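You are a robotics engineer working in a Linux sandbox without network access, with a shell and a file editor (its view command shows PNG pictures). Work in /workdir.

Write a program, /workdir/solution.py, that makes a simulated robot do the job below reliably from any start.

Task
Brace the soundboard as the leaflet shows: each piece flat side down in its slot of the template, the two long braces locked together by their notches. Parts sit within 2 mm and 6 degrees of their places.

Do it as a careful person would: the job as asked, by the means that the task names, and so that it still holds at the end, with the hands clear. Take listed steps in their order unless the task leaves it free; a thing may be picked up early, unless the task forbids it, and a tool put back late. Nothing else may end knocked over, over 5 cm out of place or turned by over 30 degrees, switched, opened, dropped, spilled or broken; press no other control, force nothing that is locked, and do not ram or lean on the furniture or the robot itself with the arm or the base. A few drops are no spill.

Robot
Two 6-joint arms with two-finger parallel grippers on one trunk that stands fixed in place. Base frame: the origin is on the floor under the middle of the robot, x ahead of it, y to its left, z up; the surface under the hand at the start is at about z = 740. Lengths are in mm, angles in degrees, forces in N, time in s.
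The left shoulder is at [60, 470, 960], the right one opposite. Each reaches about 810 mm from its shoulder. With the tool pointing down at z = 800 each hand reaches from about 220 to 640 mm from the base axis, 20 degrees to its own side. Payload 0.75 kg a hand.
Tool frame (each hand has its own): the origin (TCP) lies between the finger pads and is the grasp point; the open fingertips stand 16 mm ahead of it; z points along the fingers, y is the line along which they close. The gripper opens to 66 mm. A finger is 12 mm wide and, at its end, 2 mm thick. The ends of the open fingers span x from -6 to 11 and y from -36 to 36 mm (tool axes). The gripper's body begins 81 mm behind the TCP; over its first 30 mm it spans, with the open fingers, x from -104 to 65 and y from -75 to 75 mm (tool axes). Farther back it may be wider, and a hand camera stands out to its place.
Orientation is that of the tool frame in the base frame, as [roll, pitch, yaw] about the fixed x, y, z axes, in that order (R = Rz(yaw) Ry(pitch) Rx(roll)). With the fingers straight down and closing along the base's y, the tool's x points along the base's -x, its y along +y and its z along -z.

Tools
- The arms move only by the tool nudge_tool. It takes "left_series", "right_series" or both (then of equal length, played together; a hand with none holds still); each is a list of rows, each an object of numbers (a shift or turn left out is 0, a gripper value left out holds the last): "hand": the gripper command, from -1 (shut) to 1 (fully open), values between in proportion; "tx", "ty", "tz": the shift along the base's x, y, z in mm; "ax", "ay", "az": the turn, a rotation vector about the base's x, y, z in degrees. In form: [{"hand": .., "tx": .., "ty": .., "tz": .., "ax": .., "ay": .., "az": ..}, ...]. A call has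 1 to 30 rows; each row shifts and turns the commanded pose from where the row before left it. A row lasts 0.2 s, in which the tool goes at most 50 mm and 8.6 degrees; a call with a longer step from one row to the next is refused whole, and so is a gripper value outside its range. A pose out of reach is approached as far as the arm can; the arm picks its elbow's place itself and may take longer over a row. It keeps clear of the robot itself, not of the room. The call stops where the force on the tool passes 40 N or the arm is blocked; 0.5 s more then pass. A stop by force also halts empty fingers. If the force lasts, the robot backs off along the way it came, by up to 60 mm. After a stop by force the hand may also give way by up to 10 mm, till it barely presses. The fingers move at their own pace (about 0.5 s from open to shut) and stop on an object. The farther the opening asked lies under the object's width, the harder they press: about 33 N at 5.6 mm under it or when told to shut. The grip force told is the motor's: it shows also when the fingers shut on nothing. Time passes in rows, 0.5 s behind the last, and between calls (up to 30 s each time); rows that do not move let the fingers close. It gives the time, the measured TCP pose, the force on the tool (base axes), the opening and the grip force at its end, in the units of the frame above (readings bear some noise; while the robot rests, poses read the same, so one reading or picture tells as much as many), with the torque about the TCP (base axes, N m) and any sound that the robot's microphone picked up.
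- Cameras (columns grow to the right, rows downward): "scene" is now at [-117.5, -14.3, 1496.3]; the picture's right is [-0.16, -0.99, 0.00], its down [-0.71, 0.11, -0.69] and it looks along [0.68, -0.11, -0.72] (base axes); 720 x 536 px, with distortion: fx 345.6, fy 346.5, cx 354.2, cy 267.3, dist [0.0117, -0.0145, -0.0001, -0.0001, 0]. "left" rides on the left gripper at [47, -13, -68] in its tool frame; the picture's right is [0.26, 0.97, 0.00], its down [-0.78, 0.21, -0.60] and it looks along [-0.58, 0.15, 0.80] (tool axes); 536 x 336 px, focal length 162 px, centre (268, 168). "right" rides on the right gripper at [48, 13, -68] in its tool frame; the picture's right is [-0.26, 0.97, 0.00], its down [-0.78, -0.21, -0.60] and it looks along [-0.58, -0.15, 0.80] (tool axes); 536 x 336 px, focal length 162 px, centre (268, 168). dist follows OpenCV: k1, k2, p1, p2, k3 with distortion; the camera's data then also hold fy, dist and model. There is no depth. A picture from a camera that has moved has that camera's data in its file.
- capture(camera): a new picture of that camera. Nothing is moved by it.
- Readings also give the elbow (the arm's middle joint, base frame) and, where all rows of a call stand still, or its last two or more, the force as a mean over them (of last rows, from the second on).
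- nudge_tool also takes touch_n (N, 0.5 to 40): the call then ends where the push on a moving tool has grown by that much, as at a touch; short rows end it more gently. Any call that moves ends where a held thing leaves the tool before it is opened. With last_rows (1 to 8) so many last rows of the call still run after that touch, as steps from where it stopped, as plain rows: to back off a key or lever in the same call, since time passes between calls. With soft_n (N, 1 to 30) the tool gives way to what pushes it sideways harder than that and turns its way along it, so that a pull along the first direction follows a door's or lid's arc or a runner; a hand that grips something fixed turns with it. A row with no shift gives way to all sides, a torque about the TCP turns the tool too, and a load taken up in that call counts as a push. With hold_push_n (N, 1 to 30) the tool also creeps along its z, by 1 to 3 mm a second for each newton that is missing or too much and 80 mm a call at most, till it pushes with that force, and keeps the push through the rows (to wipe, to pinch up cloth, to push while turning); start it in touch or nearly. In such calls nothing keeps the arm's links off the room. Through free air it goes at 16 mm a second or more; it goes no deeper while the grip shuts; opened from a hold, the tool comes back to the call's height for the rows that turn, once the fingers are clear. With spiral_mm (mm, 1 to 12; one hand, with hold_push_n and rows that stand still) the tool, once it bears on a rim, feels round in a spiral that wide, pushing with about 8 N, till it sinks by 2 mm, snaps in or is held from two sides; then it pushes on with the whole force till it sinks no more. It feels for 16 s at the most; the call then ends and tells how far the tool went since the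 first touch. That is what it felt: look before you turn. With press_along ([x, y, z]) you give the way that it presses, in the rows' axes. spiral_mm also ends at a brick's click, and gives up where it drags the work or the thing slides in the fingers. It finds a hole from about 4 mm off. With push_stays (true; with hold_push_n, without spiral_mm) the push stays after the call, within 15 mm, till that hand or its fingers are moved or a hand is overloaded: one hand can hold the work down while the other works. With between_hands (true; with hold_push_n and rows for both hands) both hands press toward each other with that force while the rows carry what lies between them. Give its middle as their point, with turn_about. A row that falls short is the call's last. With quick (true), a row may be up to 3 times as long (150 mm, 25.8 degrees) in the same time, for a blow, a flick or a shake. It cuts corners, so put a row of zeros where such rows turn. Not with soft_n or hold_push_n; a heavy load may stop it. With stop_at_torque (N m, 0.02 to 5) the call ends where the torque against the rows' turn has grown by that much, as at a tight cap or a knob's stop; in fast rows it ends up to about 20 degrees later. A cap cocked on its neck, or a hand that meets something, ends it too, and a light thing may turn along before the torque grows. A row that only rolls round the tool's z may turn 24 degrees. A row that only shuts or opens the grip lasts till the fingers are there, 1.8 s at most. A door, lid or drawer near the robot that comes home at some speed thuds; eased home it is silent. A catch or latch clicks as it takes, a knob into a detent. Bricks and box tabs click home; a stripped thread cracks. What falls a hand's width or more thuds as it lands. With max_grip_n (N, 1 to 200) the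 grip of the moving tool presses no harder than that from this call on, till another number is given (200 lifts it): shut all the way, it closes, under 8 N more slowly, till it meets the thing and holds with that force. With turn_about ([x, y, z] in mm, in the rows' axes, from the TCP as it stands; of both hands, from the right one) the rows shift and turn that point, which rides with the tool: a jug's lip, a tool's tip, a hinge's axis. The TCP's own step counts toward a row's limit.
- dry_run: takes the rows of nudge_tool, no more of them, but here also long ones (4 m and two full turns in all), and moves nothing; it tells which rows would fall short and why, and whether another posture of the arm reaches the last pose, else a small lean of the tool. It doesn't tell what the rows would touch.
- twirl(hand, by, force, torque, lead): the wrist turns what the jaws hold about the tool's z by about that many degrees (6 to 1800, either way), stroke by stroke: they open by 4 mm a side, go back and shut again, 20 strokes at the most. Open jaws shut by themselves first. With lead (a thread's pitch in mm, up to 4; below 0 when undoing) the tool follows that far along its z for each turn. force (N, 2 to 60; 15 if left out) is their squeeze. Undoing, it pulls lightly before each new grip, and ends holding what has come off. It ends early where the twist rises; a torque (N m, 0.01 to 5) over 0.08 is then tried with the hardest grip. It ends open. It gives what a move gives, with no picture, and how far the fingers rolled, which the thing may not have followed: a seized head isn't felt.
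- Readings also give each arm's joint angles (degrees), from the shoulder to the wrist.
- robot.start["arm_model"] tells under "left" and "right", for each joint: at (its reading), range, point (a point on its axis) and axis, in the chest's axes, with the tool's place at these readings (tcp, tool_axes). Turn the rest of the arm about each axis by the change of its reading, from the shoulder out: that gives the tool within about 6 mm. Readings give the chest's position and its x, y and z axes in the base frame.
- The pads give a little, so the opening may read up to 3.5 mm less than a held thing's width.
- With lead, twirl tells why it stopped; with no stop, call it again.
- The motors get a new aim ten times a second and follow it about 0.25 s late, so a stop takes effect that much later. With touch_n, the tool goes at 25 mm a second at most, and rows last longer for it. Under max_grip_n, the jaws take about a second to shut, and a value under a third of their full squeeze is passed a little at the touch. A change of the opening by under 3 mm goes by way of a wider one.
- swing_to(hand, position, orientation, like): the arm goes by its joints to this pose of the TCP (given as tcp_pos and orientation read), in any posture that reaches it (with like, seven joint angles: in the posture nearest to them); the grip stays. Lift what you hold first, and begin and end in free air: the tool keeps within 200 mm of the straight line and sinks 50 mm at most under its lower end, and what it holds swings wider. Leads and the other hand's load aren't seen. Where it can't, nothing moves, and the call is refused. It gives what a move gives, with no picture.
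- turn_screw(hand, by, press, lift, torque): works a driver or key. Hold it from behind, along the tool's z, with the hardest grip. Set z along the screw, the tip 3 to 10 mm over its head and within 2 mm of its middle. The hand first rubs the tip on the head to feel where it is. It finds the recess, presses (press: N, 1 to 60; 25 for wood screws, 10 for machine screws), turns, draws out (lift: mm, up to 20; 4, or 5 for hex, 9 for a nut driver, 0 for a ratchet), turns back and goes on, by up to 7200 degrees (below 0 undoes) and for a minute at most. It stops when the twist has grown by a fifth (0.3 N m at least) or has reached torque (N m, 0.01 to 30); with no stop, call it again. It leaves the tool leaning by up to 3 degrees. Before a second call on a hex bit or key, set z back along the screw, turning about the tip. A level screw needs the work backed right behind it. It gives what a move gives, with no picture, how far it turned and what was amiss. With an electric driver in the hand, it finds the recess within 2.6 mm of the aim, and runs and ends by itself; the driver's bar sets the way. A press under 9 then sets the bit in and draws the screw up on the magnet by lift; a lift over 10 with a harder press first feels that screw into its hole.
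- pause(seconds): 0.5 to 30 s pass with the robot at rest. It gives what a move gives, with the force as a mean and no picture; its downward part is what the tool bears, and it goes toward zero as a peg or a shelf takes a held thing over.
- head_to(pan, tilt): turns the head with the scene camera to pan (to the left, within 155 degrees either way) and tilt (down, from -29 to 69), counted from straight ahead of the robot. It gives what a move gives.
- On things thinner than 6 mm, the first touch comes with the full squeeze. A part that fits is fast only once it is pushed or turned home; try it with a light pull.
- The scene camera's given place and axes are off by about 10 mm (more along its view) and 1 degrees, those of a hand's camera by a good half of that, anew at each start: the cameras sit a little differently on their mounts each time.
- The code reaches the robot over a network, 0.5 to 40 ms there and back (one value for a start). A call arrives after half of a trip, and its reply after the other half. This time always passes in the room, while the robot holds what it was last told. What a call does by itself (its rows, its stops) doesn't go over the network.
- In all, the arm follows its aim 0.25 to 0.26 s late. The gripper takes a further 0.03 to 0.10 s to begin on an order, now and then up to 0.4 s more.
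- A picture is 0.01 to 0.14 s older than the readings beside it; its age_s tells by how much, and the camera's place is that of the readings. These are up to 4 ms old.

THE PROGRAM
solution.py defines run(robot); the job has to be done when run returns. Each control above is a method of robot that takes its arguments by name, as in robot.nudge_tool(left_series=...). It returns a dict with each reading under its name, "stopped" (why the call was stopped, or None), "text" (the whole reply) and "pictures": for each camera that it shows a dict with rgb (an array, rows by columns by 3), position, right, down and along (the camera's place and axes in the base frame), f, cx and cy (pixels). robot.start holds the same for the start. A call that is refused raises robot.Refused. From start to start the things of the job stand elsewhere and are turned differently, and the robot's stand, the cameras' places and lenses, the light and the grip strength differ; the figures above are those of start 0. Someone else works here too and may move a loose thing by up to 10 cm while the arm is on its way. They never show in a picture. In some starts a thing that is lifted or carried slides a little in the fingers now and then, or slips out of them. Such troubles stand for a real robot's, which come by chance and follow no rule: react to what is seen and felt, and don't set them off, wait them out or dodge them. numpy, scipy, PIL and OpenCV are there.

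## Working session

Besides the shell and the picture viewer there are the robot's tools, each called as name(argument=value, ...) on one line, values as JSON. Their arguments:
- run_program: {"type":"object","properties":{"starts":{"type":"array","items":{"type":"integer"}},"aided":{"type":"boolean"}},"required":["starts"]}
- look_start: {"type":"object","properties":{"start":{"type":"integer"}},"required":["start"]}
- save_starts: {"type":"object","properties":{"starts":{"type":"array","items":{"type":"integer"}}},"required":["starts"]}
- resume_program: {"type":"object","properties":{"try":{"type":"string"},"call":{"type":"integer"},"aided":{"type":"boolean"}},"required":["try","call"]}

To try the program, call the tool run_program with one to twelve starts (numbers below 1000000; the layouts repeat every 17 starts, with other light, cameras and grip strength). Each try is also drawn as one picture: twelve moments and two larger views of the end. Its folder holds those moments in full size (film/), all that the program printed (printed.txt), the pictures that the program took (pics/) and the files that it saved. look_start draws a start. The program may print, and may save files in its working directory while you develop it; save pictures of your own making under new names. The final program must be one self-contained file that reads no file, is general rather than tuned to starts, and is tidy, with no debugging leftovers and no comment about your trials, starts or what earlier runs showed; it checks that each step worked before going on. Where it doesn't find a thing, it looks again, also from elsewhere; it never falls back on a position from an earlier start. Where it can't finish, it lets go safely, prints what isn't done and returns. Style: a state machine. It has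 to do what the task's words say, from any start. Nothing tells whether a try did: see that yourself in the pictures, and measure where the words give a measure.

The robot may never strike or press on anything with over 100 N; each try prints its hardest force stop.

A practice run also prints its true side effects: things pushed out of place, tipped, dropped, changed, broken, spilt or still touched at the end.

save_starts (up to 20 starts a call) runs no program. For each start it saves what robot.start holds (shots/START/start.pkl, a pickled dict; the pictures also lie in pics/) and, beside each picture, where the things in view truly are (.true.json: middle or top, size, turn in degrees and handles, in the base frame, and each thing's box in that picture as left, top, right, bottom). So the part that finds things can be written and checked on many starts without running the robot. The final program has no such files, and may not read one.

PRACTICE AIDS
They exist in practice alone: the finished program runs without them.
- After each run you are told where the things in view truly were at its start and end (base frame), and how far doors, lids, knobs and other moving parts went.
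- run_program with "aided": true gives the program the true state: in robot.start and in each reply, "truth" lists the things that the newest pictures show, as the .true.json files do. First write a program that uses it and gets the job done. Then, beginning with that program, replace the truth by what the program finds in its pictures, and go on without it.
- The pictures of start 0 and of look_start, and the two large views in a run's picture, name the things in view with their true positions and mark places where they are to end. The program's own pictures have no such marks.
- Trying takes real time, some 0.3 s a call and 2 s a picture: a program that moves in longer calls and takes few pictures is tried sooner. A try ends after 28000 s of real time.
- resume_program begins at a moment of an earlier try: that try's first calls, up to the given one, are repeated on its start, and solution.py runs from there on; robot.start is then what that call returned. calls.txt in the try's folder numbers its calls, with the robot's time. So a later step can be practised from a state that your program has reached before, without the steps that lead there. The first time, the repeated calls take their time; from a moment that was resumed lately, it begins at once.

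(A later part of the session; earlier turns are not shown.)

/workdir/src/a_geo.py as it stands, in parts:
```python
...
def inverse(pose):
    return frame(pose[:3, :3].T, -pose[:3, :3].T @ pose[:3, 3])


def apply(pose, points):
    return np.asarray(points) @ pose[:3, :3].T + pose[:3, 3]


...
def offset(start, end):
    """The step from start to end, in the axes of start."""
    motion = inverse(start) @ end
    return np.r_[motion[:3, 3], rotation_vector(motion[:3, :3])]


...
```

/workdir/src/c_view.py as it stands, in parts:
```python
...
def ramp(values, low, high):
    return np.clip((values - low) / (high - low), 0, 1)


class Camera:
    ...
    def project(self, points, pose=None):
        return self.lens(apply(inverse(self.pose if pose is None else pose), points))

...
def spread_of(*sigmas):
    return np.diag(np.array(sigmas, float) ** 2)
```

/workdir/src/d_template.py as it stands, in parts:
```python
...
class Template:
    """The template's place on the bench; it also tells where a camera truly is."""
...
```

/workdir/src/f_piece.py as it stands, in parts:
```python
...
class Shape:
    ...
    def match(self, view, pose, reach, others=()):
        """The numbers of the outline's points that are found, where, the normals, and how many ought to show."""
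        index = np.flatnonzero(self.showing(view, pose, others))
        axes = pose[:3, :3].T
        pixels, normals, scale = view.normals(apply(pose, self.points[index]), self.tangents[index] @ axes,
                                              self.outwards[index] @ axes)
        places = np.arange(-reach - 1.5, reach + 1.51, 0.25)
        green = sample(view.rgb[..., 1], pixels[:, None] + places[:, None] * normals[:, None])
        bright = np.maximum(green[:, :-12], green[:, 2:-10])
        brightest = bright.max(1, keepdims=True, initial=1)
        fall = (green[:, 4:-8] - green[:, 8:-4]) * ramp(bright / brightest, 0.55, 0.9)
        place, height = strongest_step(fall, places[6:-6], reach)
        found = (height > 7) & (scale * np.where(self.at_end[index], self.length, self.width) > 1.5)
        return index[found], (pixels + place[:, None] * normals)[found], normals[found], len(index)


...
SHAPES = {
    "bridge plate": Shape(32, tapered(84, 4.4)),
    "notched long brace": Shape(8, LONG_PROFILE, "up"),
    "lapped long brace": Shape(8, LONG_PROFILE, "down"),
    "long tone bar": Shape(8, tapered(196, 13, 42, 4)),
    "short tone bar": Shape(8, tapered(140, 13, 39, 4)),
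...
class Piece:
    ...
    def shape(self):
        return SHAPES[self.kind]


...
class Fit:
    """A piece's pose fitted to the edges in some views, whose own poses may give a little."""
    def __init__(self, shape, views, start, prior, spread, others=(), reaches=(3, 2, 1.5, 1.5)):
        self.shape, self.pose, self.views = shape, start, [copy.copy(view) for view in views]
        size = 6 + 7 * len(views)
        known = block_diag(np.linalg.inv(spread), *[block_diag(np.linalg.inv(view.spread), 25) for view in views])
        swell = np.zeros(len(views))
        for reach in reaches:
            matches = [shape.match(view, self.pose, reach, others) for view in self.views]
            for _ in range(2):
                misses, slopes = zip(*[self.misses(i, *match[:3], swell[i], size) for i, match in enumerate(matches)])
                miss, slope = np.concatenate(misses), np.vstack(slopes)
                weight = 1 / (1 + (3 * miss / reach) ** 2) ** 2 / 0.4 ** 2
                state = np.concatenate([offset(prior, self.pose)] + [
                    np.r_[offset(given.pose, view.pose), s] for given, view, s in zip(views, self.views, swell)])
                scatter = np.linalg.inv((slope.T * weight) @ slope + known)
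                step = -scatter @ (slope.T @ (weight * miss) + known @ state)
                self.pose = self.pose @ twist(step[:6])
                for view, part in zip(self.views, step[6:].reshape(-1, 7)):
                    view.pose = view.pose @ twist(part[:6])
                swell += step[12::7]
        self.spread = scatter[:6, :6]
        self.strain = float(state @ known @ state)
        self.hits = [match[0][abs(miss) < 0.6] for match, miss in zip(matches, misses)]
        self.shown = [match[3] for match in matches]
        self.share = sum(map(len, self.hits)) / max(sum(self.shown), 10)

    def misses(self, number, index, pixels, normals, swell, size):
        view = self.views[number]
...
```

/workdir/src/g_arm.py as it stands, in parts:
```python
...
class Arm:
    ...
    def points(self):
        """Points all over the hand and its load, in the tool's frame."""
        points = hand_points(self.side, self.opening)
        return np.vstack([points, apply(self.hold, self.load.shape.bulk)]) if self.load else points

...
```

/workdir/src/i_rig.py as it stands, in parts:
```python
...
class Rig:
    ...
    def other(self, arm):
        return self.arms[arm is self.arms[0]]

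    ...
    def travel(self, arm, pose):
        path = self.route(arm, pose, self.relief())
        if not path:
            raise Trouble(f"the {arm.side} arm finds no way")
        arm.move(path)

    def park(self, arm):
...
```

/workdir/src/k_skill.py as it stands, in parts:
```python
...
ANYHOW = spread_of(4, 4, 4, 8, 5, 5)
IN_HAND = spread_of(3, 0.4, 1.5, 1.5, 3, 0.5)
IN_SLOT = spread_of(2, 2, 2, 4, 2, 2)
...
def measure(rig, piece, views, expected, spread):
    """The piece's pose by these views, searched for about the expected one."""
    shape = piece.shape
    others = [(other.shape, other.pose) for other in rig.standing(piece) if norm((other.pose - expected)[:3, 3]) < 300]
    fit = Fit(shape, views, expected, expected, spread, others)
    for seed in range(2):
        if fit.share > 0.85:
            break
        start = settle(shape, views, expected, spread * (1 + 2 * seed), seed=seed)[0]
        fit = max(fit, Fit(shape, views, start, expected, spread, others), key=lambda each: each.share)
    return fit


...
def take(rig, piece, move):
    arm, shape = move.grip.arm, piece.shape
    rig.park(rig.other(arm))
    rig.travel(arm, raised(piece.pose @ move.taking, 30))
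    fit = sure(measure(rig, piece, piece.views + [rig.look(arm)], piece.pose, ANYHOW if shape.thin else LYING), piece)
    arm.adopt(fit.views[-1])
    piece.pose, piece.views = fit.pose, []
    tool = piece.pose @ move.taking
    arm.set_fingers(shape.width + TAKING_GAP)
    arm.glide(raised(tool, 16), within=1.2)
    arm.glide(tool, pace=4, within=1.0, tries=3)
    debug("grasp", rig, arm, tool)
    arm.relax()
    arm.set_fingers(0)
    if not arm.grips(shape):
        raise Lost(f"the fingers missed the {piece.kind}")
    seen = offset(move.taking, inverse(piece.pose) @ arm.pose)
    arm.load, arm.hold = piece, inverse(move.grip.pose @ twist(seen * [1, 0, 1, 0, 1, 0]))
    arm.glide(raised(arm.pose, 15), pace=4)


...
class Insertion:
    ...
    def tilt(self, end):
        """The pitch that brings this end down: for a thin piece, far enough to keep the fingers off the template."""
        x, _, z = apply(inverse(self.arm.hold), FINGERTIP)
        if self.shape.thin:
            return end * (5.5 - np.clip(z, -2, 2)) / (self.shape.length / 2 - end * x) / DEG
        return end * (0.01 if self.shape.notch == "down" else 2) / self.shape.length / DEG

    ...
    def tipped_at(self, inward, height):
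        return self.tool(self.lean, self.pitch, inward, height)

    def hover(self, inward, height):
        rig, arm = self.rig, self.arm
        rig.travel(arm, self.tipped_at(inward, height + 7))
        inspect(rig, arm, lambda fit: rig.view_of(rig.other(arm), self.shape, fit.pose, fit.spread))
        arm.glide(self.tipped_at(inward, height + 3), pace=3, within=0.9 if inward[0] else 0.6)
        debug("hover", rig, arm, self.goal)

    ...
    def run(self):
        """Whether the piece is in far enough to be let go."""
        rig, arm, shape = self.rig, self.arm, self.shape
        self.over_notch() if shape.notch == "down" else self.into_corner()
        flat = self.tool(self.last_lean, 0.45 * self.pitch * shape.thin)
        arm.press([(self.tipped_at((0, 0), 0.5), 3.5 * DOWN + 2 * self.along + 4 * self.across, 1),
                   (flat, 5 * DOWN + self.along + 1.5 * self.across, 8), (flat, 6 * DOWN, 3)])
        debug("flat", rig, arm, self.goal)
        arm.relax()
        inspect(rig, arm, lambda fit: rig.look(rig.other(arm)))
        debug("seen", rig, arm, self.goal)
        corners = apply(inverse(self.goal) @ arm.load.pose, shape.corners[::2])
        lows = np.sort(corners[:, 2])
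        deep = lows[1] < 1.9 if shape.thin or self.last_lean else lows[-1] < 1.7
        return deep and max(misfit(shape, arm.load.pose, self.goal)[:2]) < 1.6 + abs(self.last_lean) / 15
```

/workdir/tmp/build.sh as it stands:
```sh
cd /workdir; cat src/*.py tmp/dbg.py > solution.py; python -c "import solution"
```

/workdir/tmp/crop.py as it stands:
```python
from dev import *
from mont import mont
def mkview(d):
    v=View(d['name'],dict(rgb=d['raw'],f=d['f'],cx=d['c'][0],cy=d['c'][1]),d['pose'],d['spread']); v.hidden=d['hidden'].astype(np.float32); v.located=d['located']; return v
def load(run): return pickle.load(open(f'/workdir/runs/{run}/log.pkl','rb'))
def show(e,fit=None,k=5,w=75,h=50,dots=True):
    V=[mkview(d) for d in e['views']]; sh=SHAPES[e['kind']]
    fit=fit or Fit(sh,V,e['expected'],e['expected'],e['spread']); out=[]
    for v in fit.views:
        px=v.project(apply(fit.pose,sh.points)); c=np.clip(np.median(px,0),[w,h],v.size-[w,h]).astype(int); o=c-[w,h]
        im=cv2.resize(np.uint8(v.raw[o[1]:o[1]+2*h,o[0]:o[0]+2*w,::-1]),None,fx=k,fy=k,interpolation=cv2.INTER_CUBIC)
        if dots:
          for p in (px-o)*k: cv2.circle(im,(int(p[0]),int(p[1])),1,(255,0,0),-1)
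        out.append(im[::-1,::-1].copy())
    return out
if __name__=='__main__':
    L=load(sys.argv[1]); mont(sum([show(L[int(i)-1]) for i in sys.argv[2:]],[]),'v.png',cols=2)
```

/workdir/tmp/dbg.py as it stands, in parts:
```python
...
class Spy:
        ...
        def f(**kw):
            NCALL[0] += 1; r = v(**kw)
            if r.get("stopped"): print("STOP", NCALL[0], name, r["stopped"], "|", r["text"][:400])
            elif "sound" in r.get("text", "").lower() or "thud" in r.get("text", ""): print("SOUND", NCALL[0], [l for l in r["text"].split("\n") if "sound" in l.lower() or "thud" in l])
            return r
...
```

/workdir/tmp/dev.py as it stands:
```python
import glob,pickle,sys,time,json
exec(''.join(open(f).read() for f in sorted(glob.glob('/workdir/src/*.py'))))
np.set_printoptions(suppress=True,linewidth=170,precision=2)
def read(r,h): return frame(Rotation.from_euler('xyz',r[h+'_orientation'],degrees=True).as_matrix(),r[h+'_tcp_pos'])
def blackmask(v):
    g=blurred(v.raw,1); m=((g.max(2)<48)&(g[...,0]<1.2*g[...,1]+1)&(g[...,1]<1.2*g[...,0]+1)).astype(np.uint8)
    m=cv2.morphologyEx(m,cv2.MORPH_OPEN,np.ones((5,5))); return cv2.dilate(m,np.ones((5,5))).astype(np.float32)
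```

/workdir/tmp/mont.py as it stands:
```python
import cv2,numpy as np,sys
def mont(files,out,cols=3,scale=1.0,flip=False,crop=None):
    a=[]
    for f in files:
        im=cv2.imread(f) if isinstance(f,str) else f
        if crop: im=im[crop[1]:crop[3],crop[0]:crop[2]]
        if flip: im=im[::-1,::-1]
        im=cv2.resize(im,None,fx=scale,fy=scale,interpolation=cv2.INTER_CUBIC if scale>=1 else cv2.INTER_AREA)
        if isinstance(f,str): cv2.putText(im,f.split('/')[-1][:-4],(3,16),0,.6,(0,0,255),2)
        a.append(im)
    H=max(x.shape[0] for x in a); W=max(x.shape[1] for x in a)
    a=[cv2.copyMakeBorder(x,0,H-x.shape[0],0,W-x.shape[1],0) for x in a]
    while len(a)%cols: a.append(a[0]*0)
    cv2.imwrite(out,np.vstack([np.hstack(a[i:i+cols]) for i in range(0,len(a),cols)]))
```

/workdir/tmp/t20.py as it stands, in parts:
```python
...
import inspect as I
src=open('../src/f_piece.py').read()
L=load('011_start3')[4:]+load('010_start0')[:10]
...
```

```bash
cd /workdir/tmp; cat > t21.py <<'EOF'
from crop import *
def resid(e,V=None,start=None):
    sh=SHAPES[e['kind']]; V=V or [mkview(d) for d in e['views']]; f=Fit(sh,V,e['expected'] if start is None else start,e['expected'],e['spread'])
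    print(e['kind'],offset(e['expected'],f.pose),'share %.2f'%f.share)
    for v0,v in zip(V,f.views):
        idx,px,nn,n=sh.match(v,f.pose,2.5); m=((px-v.project(apply(f.pose,sh.points[idx])))*nn).sum(1); o=sh.outwards[idx].round(0)
        print('   ',v.name,'eye',apply(inverse(f.pose),v.eye).round(),'moved',offset(v0.pose,v.pose),'sd',np.sqrt(np.diag(v0.spread)))
        for a in ((0,1),(0,-1),(1,0),(-1,0)):
            k=(o[:,0]==a[0])&(o[:,1]==a[1])
            if k.any(): print('        ',a,k.sum(),m[k][::max(1,k.sum()//10)].round(1))
    return f
if __name__=='__main__':
    L=load(sys.argv[1])
    for i in sys.argv[2:]: resid(L[int(i)-1])
EOF
python t21.py 011_start3 6 7 9
```

```text
bridge plate [-1.06  0.03  0.9   0.27  0.46  0.13] share 0.97
    right eye [-50.  11.  75.] moved [ 0.    0.01  0.01  0.   -0.    0.  ] sd [0.11 0.15 0.1  0.08 0.06 0.04]
         (0, 1) 21 [ 0.2 -0.1  0.1 -0.1  0.1 -0.   0.2 -0.   0.4  0.1  0.1]
         (0, -1) 33 [-0.1 -0.   0.1  0.1  0.1  0.  -0.2  0.1 -0.   0.3  0.1]
         (1, 0) 14 [-0.2 -0.4  0.1  0.3  0.3  0.2  0.2 -0.  -0.1  0.   0.1  0.1 -0.   0.1]
         (-1, 0) 16 [ 0.2 -0.1 -0.2  0.6  0.6  0.5  0.5  0.1 -0.2 -0.2 -0.1 -0.   0.5 -0.   0.   0.8]
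bridge plate [-0.78 -0.08 -0.44 -0.58  0.44  0.2 ] share 0.76
    right eye [-50.  10.  76.] moved [ 0.02 -0.04 -0.02  0.    0.01 -0.02] sd [0.11 0.15 0.1  0.08 0.06 0.04]
         (0, 1) 23 [0.9 0.6 0.7 0.5 0.6 0.6 0.8 0.6 0.8 0.2 0.4 0.7]
         (0, -1) 33 [0.7 0.7 0.7 0.8 0.6 0.6 0.5 0.5 0.4 0.6 0.6]
         (1, 0) 14 [0.7 0.6 1.2 1.4 1.4 1.3 1.4 1.2 1.2 1.4 1.5 1.5 1.4 1.5]
         (-1, 0) 16 [0.9 0.9 0.3 1.4 1.3 1.1 1.2 0.7 0.4 0.5 0.5 0.6 1.1 0.6 0.7 1.3]
    left eye [ 27. 184.  62.] moved [ 0.36 -0.08  0.05 -0.07 -0.07 -0.03] sd [0.42 0.19 0.14 0.07 0.09 0.05]
         (0, 1) 31 [0.3 0.4 0.7 0.5 0.8 1.2 0.2 0.4 0.1 0.2 0.3]
         (0, -1) 24 [-0.1  0.3 -0.1 -0.3  0.   0.   0.2 -0.2 -0.1  0.   0.2 -0.2]
         (1, 0) 16 [-1.3 -1.3 -1.1 -1.1 -1.2 -1.2 -1.  -1.  -1.1 -1.3 -1.4 -1.2 -1.3 -1.4 -1.6 -1.5]
         (-1, 0) 16 [0.3 0.7 0.7 0.7 0.9 0.8 1.  1.  1.1 1.  1.1 1.  0.8 1.1 1.  1.3]
bridge plate [-1.85 -0.32 -0.42  2.53 -0.39  0.01] share 0.91
    right eye [-49.  10.  75.] moved [ 0.03 -0.07 -0.06 -0.02  0.02 -0.03] sd [0.12 0.14 0.11 0.07 0.07 0.05]
         (0, 1) 22 [-0.3  0.1  0.4  0.1  0.3  0.1  0.  -0.1 -0.   0.  -0.2]
         (0, -1) 33 [-0.3  0.2  0.1  0.1  0.2  0.   0.1 -0.   0.2  0.1  0. ]
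         (1, 0) 16 [-0.1  0.1 -0.1  0.2  0.1  0.1  0.3  0.   0.2  0.2  0.3  0.2  0.1  0.3  0.2  0.1]
         (-1, 0) 16 [-2.  -1.9 -1.9 -1.8 -1.4 -1.9 -1.7 -1.9 -2.  -2.  -2.1 -2.  -2.  -2.  -1.9 -1.9]
    left eye [ 25. 184.  70.] moved [ 0.2  -0.12  0.05 -0.07 -0.02 -0.02] sd [0.35 0.21 0.12 0.09 0.09 0.04]
         (0, 1) 31 [ 0.5  0.3  0.2  0.4  0.5  0.3  0.  -0.1  0.2  0.4  0.2]
         (0, -1) 23 [-0.1  0.1  0.3  0.1  0.1  0.3 -0.1  0.   0.1  0.1  0.   0.1]
         (1, 0) 16 [ 0.   0.3  0.2  0.2  0.3  0.5  0.2 -0.   0.1  0.3  0.2  0.   0.   0.2  0.  -0.1]
         (-1, 0) 16 [0.1 0.1 0.3 0.3 0.5 0.4 0.4 0.5 0.2 0.1 0.3 0.4 0.5 0.3 0.6 0.3]
```

```bash
cd /workdir/tmp; python - <<'EOF'
from t21 import *
L=load('011_start3'); out=[]
for i in (6,8):
    e=L[i]; V=[mkview(d) for d in e['views']]; f=Fit(SHAPES[e['kind']],V,e['expected'],e['expected'],e['spread'])
    v=f.views[0]; k=2; im=cv2.resize(np.uint8(v.raw[...,::-1]),None,fx=k,fy=k,interpolation=cv2.INTER_CUBIC)
    T=Template(e['T'])
    for p in v.project(apply(f.pose,f.shape.points))*k: cv2.circle(im,(int(p[0]),int(p[1])),1,(255,0,0),-1)
    for p in v.project(T.points)*k: cv2.circle(im,(int(p[0]),int(p[1])),0,(0,255,0),-1)
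    out.append(im)
mont(out,'v.png',cols=1)
EOF
```

```text
(no output)
```

View /workdir/tmp/v.png

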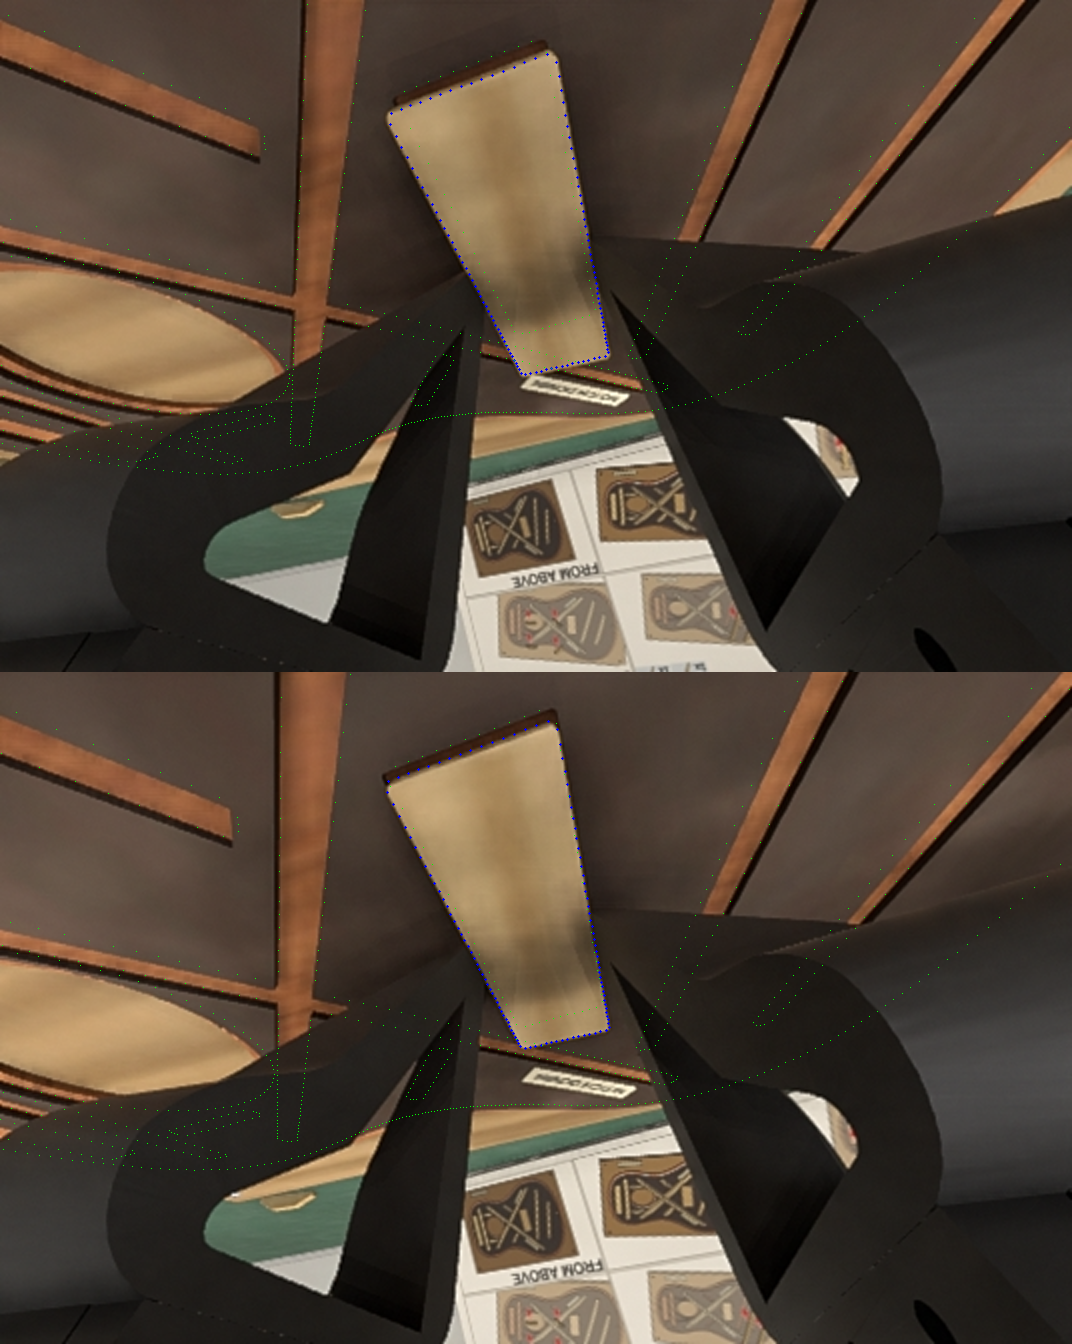

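```bash
cd /workdir; python - <<'EOF'
p='src/k_skill.py'; s=open(p).read()
s=s.replace("IN_HAND = spread_of(3, 0.4, 1.5, 1.5, 3, 0.5)","IN_HAND = spread_of(3, 0.4, 1.5, 0.8, 3, 0.5)")
s=s.replace("key=lambda each: each.share","key=lambda each: each.worth")
s=s.replace("0.45 * self.pitch * shape.thin","0.7 * self.pitch * shape.thin")
s=s.replace("np.clip(z, -2, 2)","np.clip(z, -2, 1)")
s=s.replace("deep = lows[1] < 1.9 if","deep = lows[:2].mean() < 1.9 if")
s=s.replace('''        rig.travel(arm, self.tipped_at(inward, height + 7))
''','''        rig.park(rig.other(arm))
        rig.travel(arm, self.tipped_at(inward, height + 7))
''')
open(p,'w').write(s)
p='src/f_piece.py'; s=open(p).read()
s=s.replace('''        self.share = sum(map(len, self.hits)) / max(sum(self.shown), 10)
''','''        self.share = sum(map(len, self.hits)) / max(sum(self.shown), 10)
        self.worth = self.share - 0.004 * self.strain
''')
s=s.replace("ramp(bright / brightest, 0.55, 0.9)","ramp(bright / brightest, 0.65, 0.92)")
open(p,'w').write(s)
EOF
bash tmp/build.sh
```

```text
(no output)
```

run_program(starts=[3,0,6,9])

```text
start 3: the program ran to its end; ended at 1432 s after 707 calls; force stops 0; side effects: none; picture: runs/012_start3/film.png
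truly, at the start (base frame, mm): notched long brace middle [508.0, 188.0, 748.0], turned 4.0 degrees; lapped long brace middle [500.0, 228.0, 748.0], turned 178.0 degrees; thick cross bar middle [467.0, -369.0, 748.0], turned 9.0 degrees; long tone bar middle [536.0, 292.0, 746.0], turned 2.0 degrees; short tone bar middle [392.0, 405.0, 746.0], turned 147.0 degrees; finger brace middle [709.0, -324.0, 745.0], turned 76.0 degrees; finger brace middle [651.0, -389.0, 745.0], turned 147.0 degrees; finger brace middle [653.0, -480.0, 745.0], turned -135.0 degrees; finger brace middle [604.0, -556.0, 745.0], turned 166.0 degrees; bridge plate middle [560.0, -474.0, 742.0], turned 179.0 degrees; flat neck brace middle [396.0, -493.0, 757.0], turned 11.0 degrees; ribbed rest middle [391.0, -463.0, 747.0], turned -79.0 degrees
truly, at the end (base frame, mm): notched long brace middle [481.0, -96.0, 763.0], turned -45.0 degrees; lapped long brace middle [518.0, -97.0, 763.0], turned -135.0 degrees; thick cross bar middle [501.0, -243.0, 763.0], turned 0.0 degrees; long tone bar middle [486.0, 19.0, 761.0], turned -16.0 degrees; short tone bar middle [516.0, 63.0, 761.0], turned 164.0 degrees; finger brace middle [447.0, -208.0, 760.0], turned 90.0 degrees; finger brace middle [559.0, -104.0, 760.0], turned 135.0 degrees; finger brace middle [553.0, -207.0, 760.0], turned -90.0 degrees; finger brace middle [442.0, -104.0, 760.0], turned -135.0 degrees; bridge plate middle [500.0, -40.0, 757.0], turned -180.0 degrees; flat neck brace middle [500.0, -272.0, 758.0], turned 0.0 degrees; ribbed rest middle [391.0, -463.0, 747.0], turned -79.0 degrees; silver pickup middle [378.0, 718.0, 751.0], turned -90.0 degrees
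   [ 0.33  1.31  3.89 -4.39  4.22 -0.76] F [-7.2 -5.9  1.9] open 16.6 call 656
  flat     [ 0.84  0.49  1.99  0.09  2.98 -0.09] F [ 6.9  3.3 10.4] open 16.6 call 657
  fit120 flat neck brace [ 0.11  0.05  0.24  0.01 -2.06 -0.04] sd [1.38 0.15 0.74 0.78 0.64 0.18] hits [71] [71] share 1.00 strain 1 [1]
  fit121 flat neck brace [ 0.11  0.05  0.24  0.01 -2.06 -0.04] sd [1.38 0.15 0.74 0.78 0.64 0.18] hits [71, 0] [71, 0] share 1.00 strain 1 [1, 0]
  seen     [-0.64 -0.35  2.62 -0.14  1.28 -0.02] F [-2.4 -0.8 -0.8] open 16.6 call 660
  fit122 flat neck brace [ 0.34 -0.14 -0.26  0.04 -0.4  -0.16] sd [0.18 0.15 0.31 1.51 0.38 0.08] hits [0, 136] [0, 136] share 1.00 strain 0 [0, 1]
  CHECK flat neck brace [0.36 0.31 0.17] [ 0.34 -0.14 -0.26  0.04 -0.4  -0.16]
  fit123 thick cross bar [-0.27  0.75 -0.27  0.55  0.02  0.09] sd [0.49 0.5  0.55 0.44 0.23 0.2 ] hits [180] [180] share 1.00 strain 1 [1]
TAKE thick cross bar [ 470.5 -355.3  739.7] yaw 9 tilt 1 right along 0 heading 0 pitch 0 askew [0. 0. 0.] -> thick cross bar lean 0 call 670 t 1366.0 cpu 74 wall 1661
  fit124 thick cross bar [ 0.26 -0.21 -0.1   0.03 -0.21 -0.02] sd [0.4  0.25 0.44 0.38 0.2  0.12] hits [180, 144] [180, 147] share 0.99 strain 2 [1, 1]
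  grasp    [-3.36  1.4  -1.01 -0.42 -0.62  0.2 ] F [2.1 1.4 1.3] open 24.0 call 678
  fit125 thick cross bar [ 1.38 -0.08 -0.08  0.16 -0.52  0.07] sd [1.55 0.24 0.98 0.69 1.29 0.24] hits [42] [42] share 1.00 strain 0 [1]
  fit126 thick cross bar [ 1.45 -0.07 -0.43  0.21  0.17  0.06] sd [0.84 0.22 0.56 0.66 0.29 0.17] hits [41, 101] [41, 102] share 0.99 strain 1 [1, 1]
  hover    [-2.76 -1.4   7.89 -7.73  0.92  0.06] F [ 0.  -0.2 -0.4] open 9.9 call 692
  corner   [ 0.92  0.35  1.66 -7.63  0.32  0.08] F [-2.3 -4.8  3.8] open 9.9 call 693
  flat     [ 1.71  0.3  -0.92  0.13 -0.32 -0.05] F [-0.7 -0.9  8.6] open 9.9 call 694
  fit127 thick cross bar [-0.2   0.2  -0.66 -0.19  0.56  0.09] sd [1.56 0.25 0.98 0.7  1.26 0.27] hits [41] [41] share 1.00 strain 1 [1]
  fit128 thick cross bar [-0.33  0.23 -0.34 -0.13  0.83 -0.01] sd [0.94 0.23 0.55 0.67 0.31 0.22] hits [41, 49] [41, 95] share 0.66 strain 1 [1, 1]
  seen     [ 1.51  0.39 -1.02 -0.04  0.44 -0.15] F [-2.  -1.7 -1. ] open 9.9 call 697
  fit129 thick cross bar [ 1.16  0.42 -0.24 -0.64  0.22 -0.01] sd [0.83 0.24 0.48 0.77 0.3  0.21] hits [91, 143] [121, 143] share 0.89 strain 22 [1, 1]
  CHECK thick cross bar [1.16 0.44 0.16] [ 1.16  0.42 -0.24 -0.64  0.22 -0.01]
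All pieces are in their slots.
cpu 77 wall 1736

start 0: the program crashed; ended at 793 s after 320 calls; force stops 3, the hardest at 44 N; side effects: none; picture: runs/012_start0/film.png
truly, at the start (base frame, mm): notched long brace middle [539.0, 185.0, 748.0], turned -7.0 degrees; lapped long brace middle [576.0, 250.0, 748.0], turned 177.0 degrees; thick cross bar middle [444.0, -362.0, 748.0], turned -4.0 degrees; long tone bar middle [509.0, 359.0, 746.0], turned -13.0 degrees; short tone bar middle [390.0, 303.0, 746.0], turned 2.0 degrees; finger brace middle [667.0, -399.0, 745.0], turned 130.0 degrees; finger brace middle [588.0, -372.0, 745.0], turned -75.0 degrees; finger brace middle [525.0, -488.0, 745.0], turned -170.0 degrees; finger brace middle [630.0, -508.0, 745.0], turned 44.0 degrees; bridge plate middle [452.0, -444.0, 748.0], turned -99.0 degrees; flat neck brace middle [381.0, -496.0, 757.0], turned -16.0 degrees; ribbed rest middle [390.0, -466.0, 747.0], turned -106.0 degrees
truly, at the end (base frame, mm): notched long brace middle [482.0, -97.0, 763.0], turned -45.0 degrees; lapped long brace middle [576.0, 250.0, 748.0], turned 177.0 degrees; thick cross bar middle [444.0, -362.0, 748.0], turned -4.0 degrees; long tone bar middle [509.0, 359.0, 746.0], turned -13.0 degrees; short tone bar middle [390.0, 303.0, 746.0], turned 2.0 degrees; finger brace middle [667.0, -399.0, 745.0], turned 130.0 degrees; finger brace middle [588.0, -372.0, 745.0], turned -75.0 degrees; finger brace middle [525.0, -488.0, 745.0], turned -170.0 degrees; finger brace middle [630.0, -508.0, 745.0], turned 44.0 degrees; bridge plate middle [500.0, -40.0, 757.0], turned 0.0 degrees; flat neck brace middle [403.0, -496.0, 757.0], turned -15.0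 degrees; ribbed rest middle [410.0, -466.0, 747.0], turned -105.0 degrees; silver pickup middle [378.0, 718.0, 751.0], turned -90.0 degrees
 0.47] hits [7, 9, 8] [31, 57, 48] share 0.18 strain 2 [0, 0, 0]
STOP 312 nudge_tool stopped in row 7 (right hand): the force on the tool passed its limit at 44 N (the readings are from after the stop); the commanded pose is now the measured one | clock: 773.2
left_tcp_pos: [597.1, 274.8, 785.2]
left_orientation: [-178.4, 15.9, 83.7]
left_contact_force: [-1.6, 1.0, 0.4]
left_ft_torque: [0.01, -0.04, 0.04]
left_opening: 66.1
left_grasp_force: 0.0
left_joint angles: [14.5, 56.8, 0.0, 52.2, 16.9, 71.2, -87.6]
left_elbow: [331.0, 396.3, 1075.1]
right_tcp_pos: [627.4, -548.3, 763.1]
right_orientation: [175.8, 38.3, 77.9]
right_contact_force: [6.
Setback: the right arm was stopped: clock: 773.2
left_tcp_pos: [597.1, 274.8, 785.2]
left_orientation: [-178.4, 15.9, 83.7]
left_contact_force: [-1.6, 1.0, 0.4]
left_ft_torque: [0.01, -0.04, 0.04]
left_opening: 66.1
left_grasp_force: 0.0
left_joint angles: [14.5, 56.8, 0.0, 52.2, 16.9, 71.2, -87.6]
left_elbow: [331.0, 396.3, 1075.1]
right_tcp_pos: [627.4, -548.3, 763.1]
right_orientation: [175.8, 38.3, 77.9]
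right_contact_force: [6.1, 0.3, 4.5]
right_ft_torque: [0.01, 0.43, 0.01]
right_opening: 65.9
right_grasp_force: 0.8
right_joint angles: [4.5, 66.8, 0.0, 43.6, -38.5, 80.0, 115.6]
right_elbow: [356.2, -447.1, 1022.3]
right hand out of reach, approached as far as the arm can: row 6 (row 6: joint 2 at its end (1 is at the shoulder); short by 27.0 mm and 2.0 degrees)
right joints allow a turn about the tool's z of: [50.0, -290.0]
chest position: [-0.1, -0.1, 960.1]
chest axes: [[1.0, 0.0005, 0.0001], [-0.0005, 1.0, 0.0], [-0.0001, 0.0, 1.0]]
head pan, tilt: [-9.1, 46.3]
stops so far: 3, the hardest at 44 N
stopped in row 7 (right hand): the force on the tool passed its limit at 44 N (the readings are from after the stop); the commanded pose is now the measured one
cpu 65 wall 926
Traceback (most recent call last):
  File "solution.py", line 1890, in run
    try: Job(Spy(robot)).run()
         ~~~~~~~~~~~~~~~~~~~^^
  File "solution.py", line 1707, in run
    state = state()
  File "solution.py", line 1747, in survey
    self.take_stock()
    ~~~~~~~~~~~~~~~^^
  File "solution.py", line 1741, in take_stock
    missing.remove(piece.kind)
    ~~~~~~~~~~~~~~^^^^^^^^^^^^
ValueError: list.remove(x): x not in list

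start 6: the program crashed; ended at 1032 s after 345 calls; force stops 0; side effects: none; picture: runs/012_start6/film.png
truly, at the start (base frame, mm): notched long brace middle [523.0, 285.0, 748.0], turned 1.0 degrees; lapped long brace middle [524.0, 330.0, 748.0], turned 0.0 degrees; thick cross bar middle [382.0, -467.0, 748.0], turned 87.0 degrees; long tone bar middle [520.0, 372.0, 746.0], turned 1.0 degrees; short tone bar middle [542.0, 450.0, 746.0], turned -51.0 degrees; finger brace middle [689.0, -294.0, 745.0], turned 125.0 degrees; finger brace middle [569.0, -278.0, 745.0], turned -14.0 degrees; finger brace middle [624.0, -366.0, 745.0], turned 164.0 degrees; finger brace middle [628.0, -489.0, 745.0], turned 74.0 degrees; bridge plate middle [537.0, -356.0, 752.0], turned 36.0 degrees; flat neck brace middle [492.0, -434.0, 757.0], turned 9.0 degrees; ribbed rest middle [487.0, -404.0, 747.0], turned -81.0 degrees
truly, at the end (base frame, mm): notched long brace middle [531.0, 4.0, 763.0], turned -45.0 degrees; lapped long brace middle [524.0, 330.0, 748.0], turned 0.0 degrees; thick cross bar middle [382.0, -467.0, 748.0], turned 87.0 degrees; long tone bar middle [520.0, 372.0, 746.0], turned 1.0 degrees; short tone bar middle [542.0, 450.0, 746.0], turned -51.0 degrees; finger brace middle [689.0, -294.0, 745.0], turned 125.0 degrees; finger brace middle [569.0, -278.0, 745.0], turned -14.0 degrees; finger brace middle [624.0, -366.0, 745.0], turned 164.0 degrees; finger brace middle [628.0, -489.0, 745.0], turned 74.0 degrees; bridge plate middle [550.0, 60.0, 757.0], turned 0.0 degrees; flat neck brace middle [491.0, -434.0, 757.0], turned 9.0 degrees; ribbed rest middle [487.0, -403.0, 747.0], turned -81.0 degrees
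e [-0.71 -0.34 -0.36 -4.22  2.08  0.33] sd [3.85 2.96 1.62 6.04 1.57 2.36] hits [0, 3, 2] [48, 125, 80] share 0.02 strain 0 [1, 0, 1]
  fit044 lapped long brace [ 2.45  7.61 -3.98 22.82  3.35  1.12] sd [1.37 0.5  0.32 1.65 0.23 0.13] hits [44, 67, 17] [121, 183, 106] share 0.31 strain 14 [0, 1, 1]
  fit045 lapped long brace [-3.75 -1.35 -0.95 -9.58  1.25 -0.09] sd [1.46 0.31 0.97 0.81 0.24 0.08] hits [80, 110, 27] [187, 230, 118] share 0.41 strain 12 [1, 1, 0]
  fit046 lapped long brace [-1.05 -1.3  -1.84 -8.98  1.45  0.25] sd [1.1  0.27 0.2  0.87 0.12 0.06] hits [35, 24, 98] [158, 142, 230] share 0.30 strain 3 [1, 1, 1]
  fit047 lapped long brace [-4.15  0.53  1.64  4.08 -0.44  0.11] sd [1.25 0.64 1.07 1.42 0.58 0.2 ] hits [29, 13, 40] [144, 150, 138] share 0.19 strain 9 [1, 1, 1]
  fit048 lapped long brace [-3.55 -3.11  3.01 -0.91  6.7   0.34] sd [0.86 0.58 0.44 1.69 0.32 0.2 ] hits [28, 4, 15] [144, 83, 184] share 0.11 strain 5 [1, 1, 1]
  fit049 lapped long brace [-4.13 -1.33 -0.82 -3.84 -5.46  0.08] sd [2.02 0.53 0.71 2.3  0.39 0.14] hits [25, 14, 18] [201, 155, 203] share 0.10 strain 3 [1, 1, 1]
  fit050 lapped long brace [  2.49  -5.34  -1.18 -17.44   1.05  -1.37] sd [0.91 0.21 0.3  0.61 0.19 0.07] hits [9, 21, 106] [107, 230, 230] share 0.24 strain 8 [1, 1, 1]
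  fit051 lapped long brace [  0.3   -7.52   0.46 -33.36  -1.31  -0.18] sd [1.24 1.01 0.84 0.85 0.45 0.26] hits [0, 90, 18] [0, 190, 90] share 0.39 strain 21 [0, 0, 1]
  fit052 lapped long brace [ 1.84 -0.74 -1.66 -7.49  2.42  0.34] sd [1.43 0.47 0.6  1.73 0.29 0.1 ] hits [41, 34, 81] [165, 111, 168] share 0.35 strain 3 [1, 0, 1]
  fit053 lapped long brace [ 4.04  0.66 -1.17 -4.52  2.06  1.27] sd [2.12 1.54 1.04 4.29 0.36 0.38] hits [19, 5, 11] [91, 166, 133] share 0.09 strain 3 [0, 0, 0]
Setback: the lapped long brace isn't to be found
cpu 80 wall 1088
Traceback (most recent call last):
  File "solution.py", line 1890, in run
    try: Job(Spy(robot)).run()
         ~~~~~~~~~~~~~~~~~~~^^
  File "solution.py", line 1707, in run
    state = state()
  File "solution.py", line 1747, in survey
    self.take_stock()
    ~~~~~~~~~~~~~~~^^
  File "solution.py", line 1741, in take_stock
    missing.remove(piece.kind)
    ~~~~~~~~~~~~~~^^^^^^^^^^^^
ValueError: list.remove(x): x not in list

start 9: the program ran to its end; ended at 1062 s after 485 calls; force stops 0; side effects: sb finger2 is still touched; picture: runs/012_start9/film.png
truly, at the start (base frame, mm): notched long brace middle [493.0, 232.0, 748.0], turned -3.0 degrees; lapped long brace middle [486.0, 271.0, 748.0], turned 0.0 degrees; thick cross bar middle [399.0, -320.0, 748.0], turned -9.0 degrees; long tone bar middle [420.0, 317.0, 746.0], turned 167.0 degrees; short tone bar middle [625.0, 397.0, 746.0], turned 39.0 degrees; finger brace middle [629.0, -320.0, 745.0], turned -132.0 degrees; finger brace middle [576.0, -367.0, 745.0], turned 41.0 degrees; finger brace middle [514.0, -444.0, 745.0], turned -11.0 degrees; finger brace middle [653.0, -403.0, 745.0], turned -37.0 degrees; bridge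 plate middle [449.0, -366.0, 754.0], turned -128.0 degrees; flat neck brace middle [381.0, -436.0, 757.0], turned -9.0 degrees; ribbed rest middle [386.0, -405.0, 747.0], turned -99.0 degrees
truly, at the end (base frame, mm): notched long brace middle [481.0, -46.0, 763.0], turned -45.0 degrees; lapped long brace middle [518.0, -47.0, 765.0], turned -135.0 degrees; thick cross bar middle [399.0, -320.0, 748.0], turned -9.0 degrees; long tone bar middle [486.0, 69.0, 761.0], turned 164.0 degrees; short tone bar middle [516.0, 112.0, 761.0], turned -16.0 degrees; finger brace middle [629.0, -320.0, 745.0], turned -132.0 degrees; finger brace middle [576.0, -367.0, 745.0], turned 41.0 degrees; finger brace middle [553.0, -60.0, 795.0], turned 134.0 degrees; finger brace middle [559.0, -54.0, 760.0], turned -45.0 degrees; bridge plate middle [500.0, 10.0, 757.0], turned 180.0 degrees; flat neck brace middle [381.0, -436.0, 757.0], turned -9.0 degrees; leaflet middle [818.0, -128.0, 873.0], turned -85.0 degrees; ribbed rest middle [386.0, -405.0, 747.0], turned -99.0 degrees
ce didn't go in
  fit077 finger brace [-0.18  0.03  0.04 -0.02  0.03 -0.01] sd [2.21 0.38 1.27 0.78 2.7  0.49] hits [6] [11] share 0.55 strain 0 [0]
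  fit078 finger brace [ 0.4   0.   -0.4   0.12  0.48  0.03] sd [0.22 0.37 0.29 0.77 0.89 0.49] hits [6, 23] [11, 24] share 0.83 strain 1 [0, 1]
  hover    [  2.67  -5.35   8.94 -13.84  -2.77   0.14] F [-4.1  0.9  7.9] open 6.0 call 447
  corner   [ -1.15  -9.28   5.22 -13.26  -2.18  -0.93] F [-1.2 -7.6 12.2] open 5.9 call 448
  flat     [-5.12 -8.26  3.83  0.26  0.96 -0.64] F [-6.2  4.1  3.1] open 6.0 call 449
  fit079 finger brace [0. 0. 0. 0. 0. 0.] sd [3.  0.4 1.5 0.8 3.  0.5] hits [0] [0] share 0.00 strain 0 [0]
  fit080 finger brace [ 0.12 -0.   -0.13 -0.   -0.22  0.04] sd [0.3  0.39 0.52 0.78 1.53 0.49] hits [0, 22] [0, 23] share 0.96 strain 0 [0, 1]
  seen     [-5.84 -7.86  3.49  0.6   1.14 -0.61] F [ 3.6 -5.   4.5] open 6.0 call 452
Setback: the finger brace didn't go in
  fit081 finger brace [-0.84  0.05  0.18  0.04  0.45 -0.05] sd [1.97 0.38 1.2  0.78 2.64 0.49] hits [9] [11] share 0.82 strain 0 [0]
  fit082 finger brace [ 0.22  0.06 -0.45  0.13  0.18 -0.06] sd [0.28 0.37 0.36 0.77 1.19 0.49] hits [8, 21] [11, 21] share 0.91 strain 1 [0, 1]
  hover    [  4.02  -1.62  11.79 -13.73  -3.05   0.38] F [-2.2  3.2  9. ] open 6.0 call 465
  corner   [  2.44   1.91  11.33 -13.21  -3.32  -0.27] F [-0.6 -2.9 13.9] open 6.0 call 466
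  flat     [-2.19  2.4  10.54  0.39  0.5   0.22] F [1.  1.4 4.9] open 6.0 call 467
  fit083 finger brace [ 0.41  0.06 -0.34 -0.07 -0.43 -0.03] sd [1.92 0.38 1.19 0.78 2.62 0.49] hits [10] [11] share 0.91 strain 1 [0]
  fit084 finger brace [ 0.74  0.04 -0.51  0.03 -1.19  0.01] sd [0.28 0.36 0.42 0.76 1.31 0.49] hits [10, 22] [11, 22] share 0.97 strain 1 [0, 1]
  seen     [-2.47  2.65  9.76  0.87 -0.39  0.17] F [-2.1  2.5  4.9] open 6.0 call 470
Setback: the finger brace didn't go in
  fit085 finger brace [ 0.57 -0.13 -0.25  0.08 -0.15  0.05] sd [2.94 0.38 1.48 0.8  2.98 0.49] hits [2] [3] share 0.20 strain 1 [0]
  fit086 finger brace [-0.95 -0.16 -0.16  0.28 -2.29  0.06] sd [0.29 0.37 0.46 0.79 1.55 0.49] hits [2, 20] [2, 23] share 0.88 strain 3 [0, 1]
Setback: the left arm can't reach there
Setback: the left arm finds no way
Setback: the left arm finds no way
Setback: the left arm finds no way
Setback: the left arm finds no way
Not done: far lower finger brace, near lower finger brace, far upper finger brace, near upper finger brace, flat neck brace, thick cross bar
cpu 60 wall 1321
```

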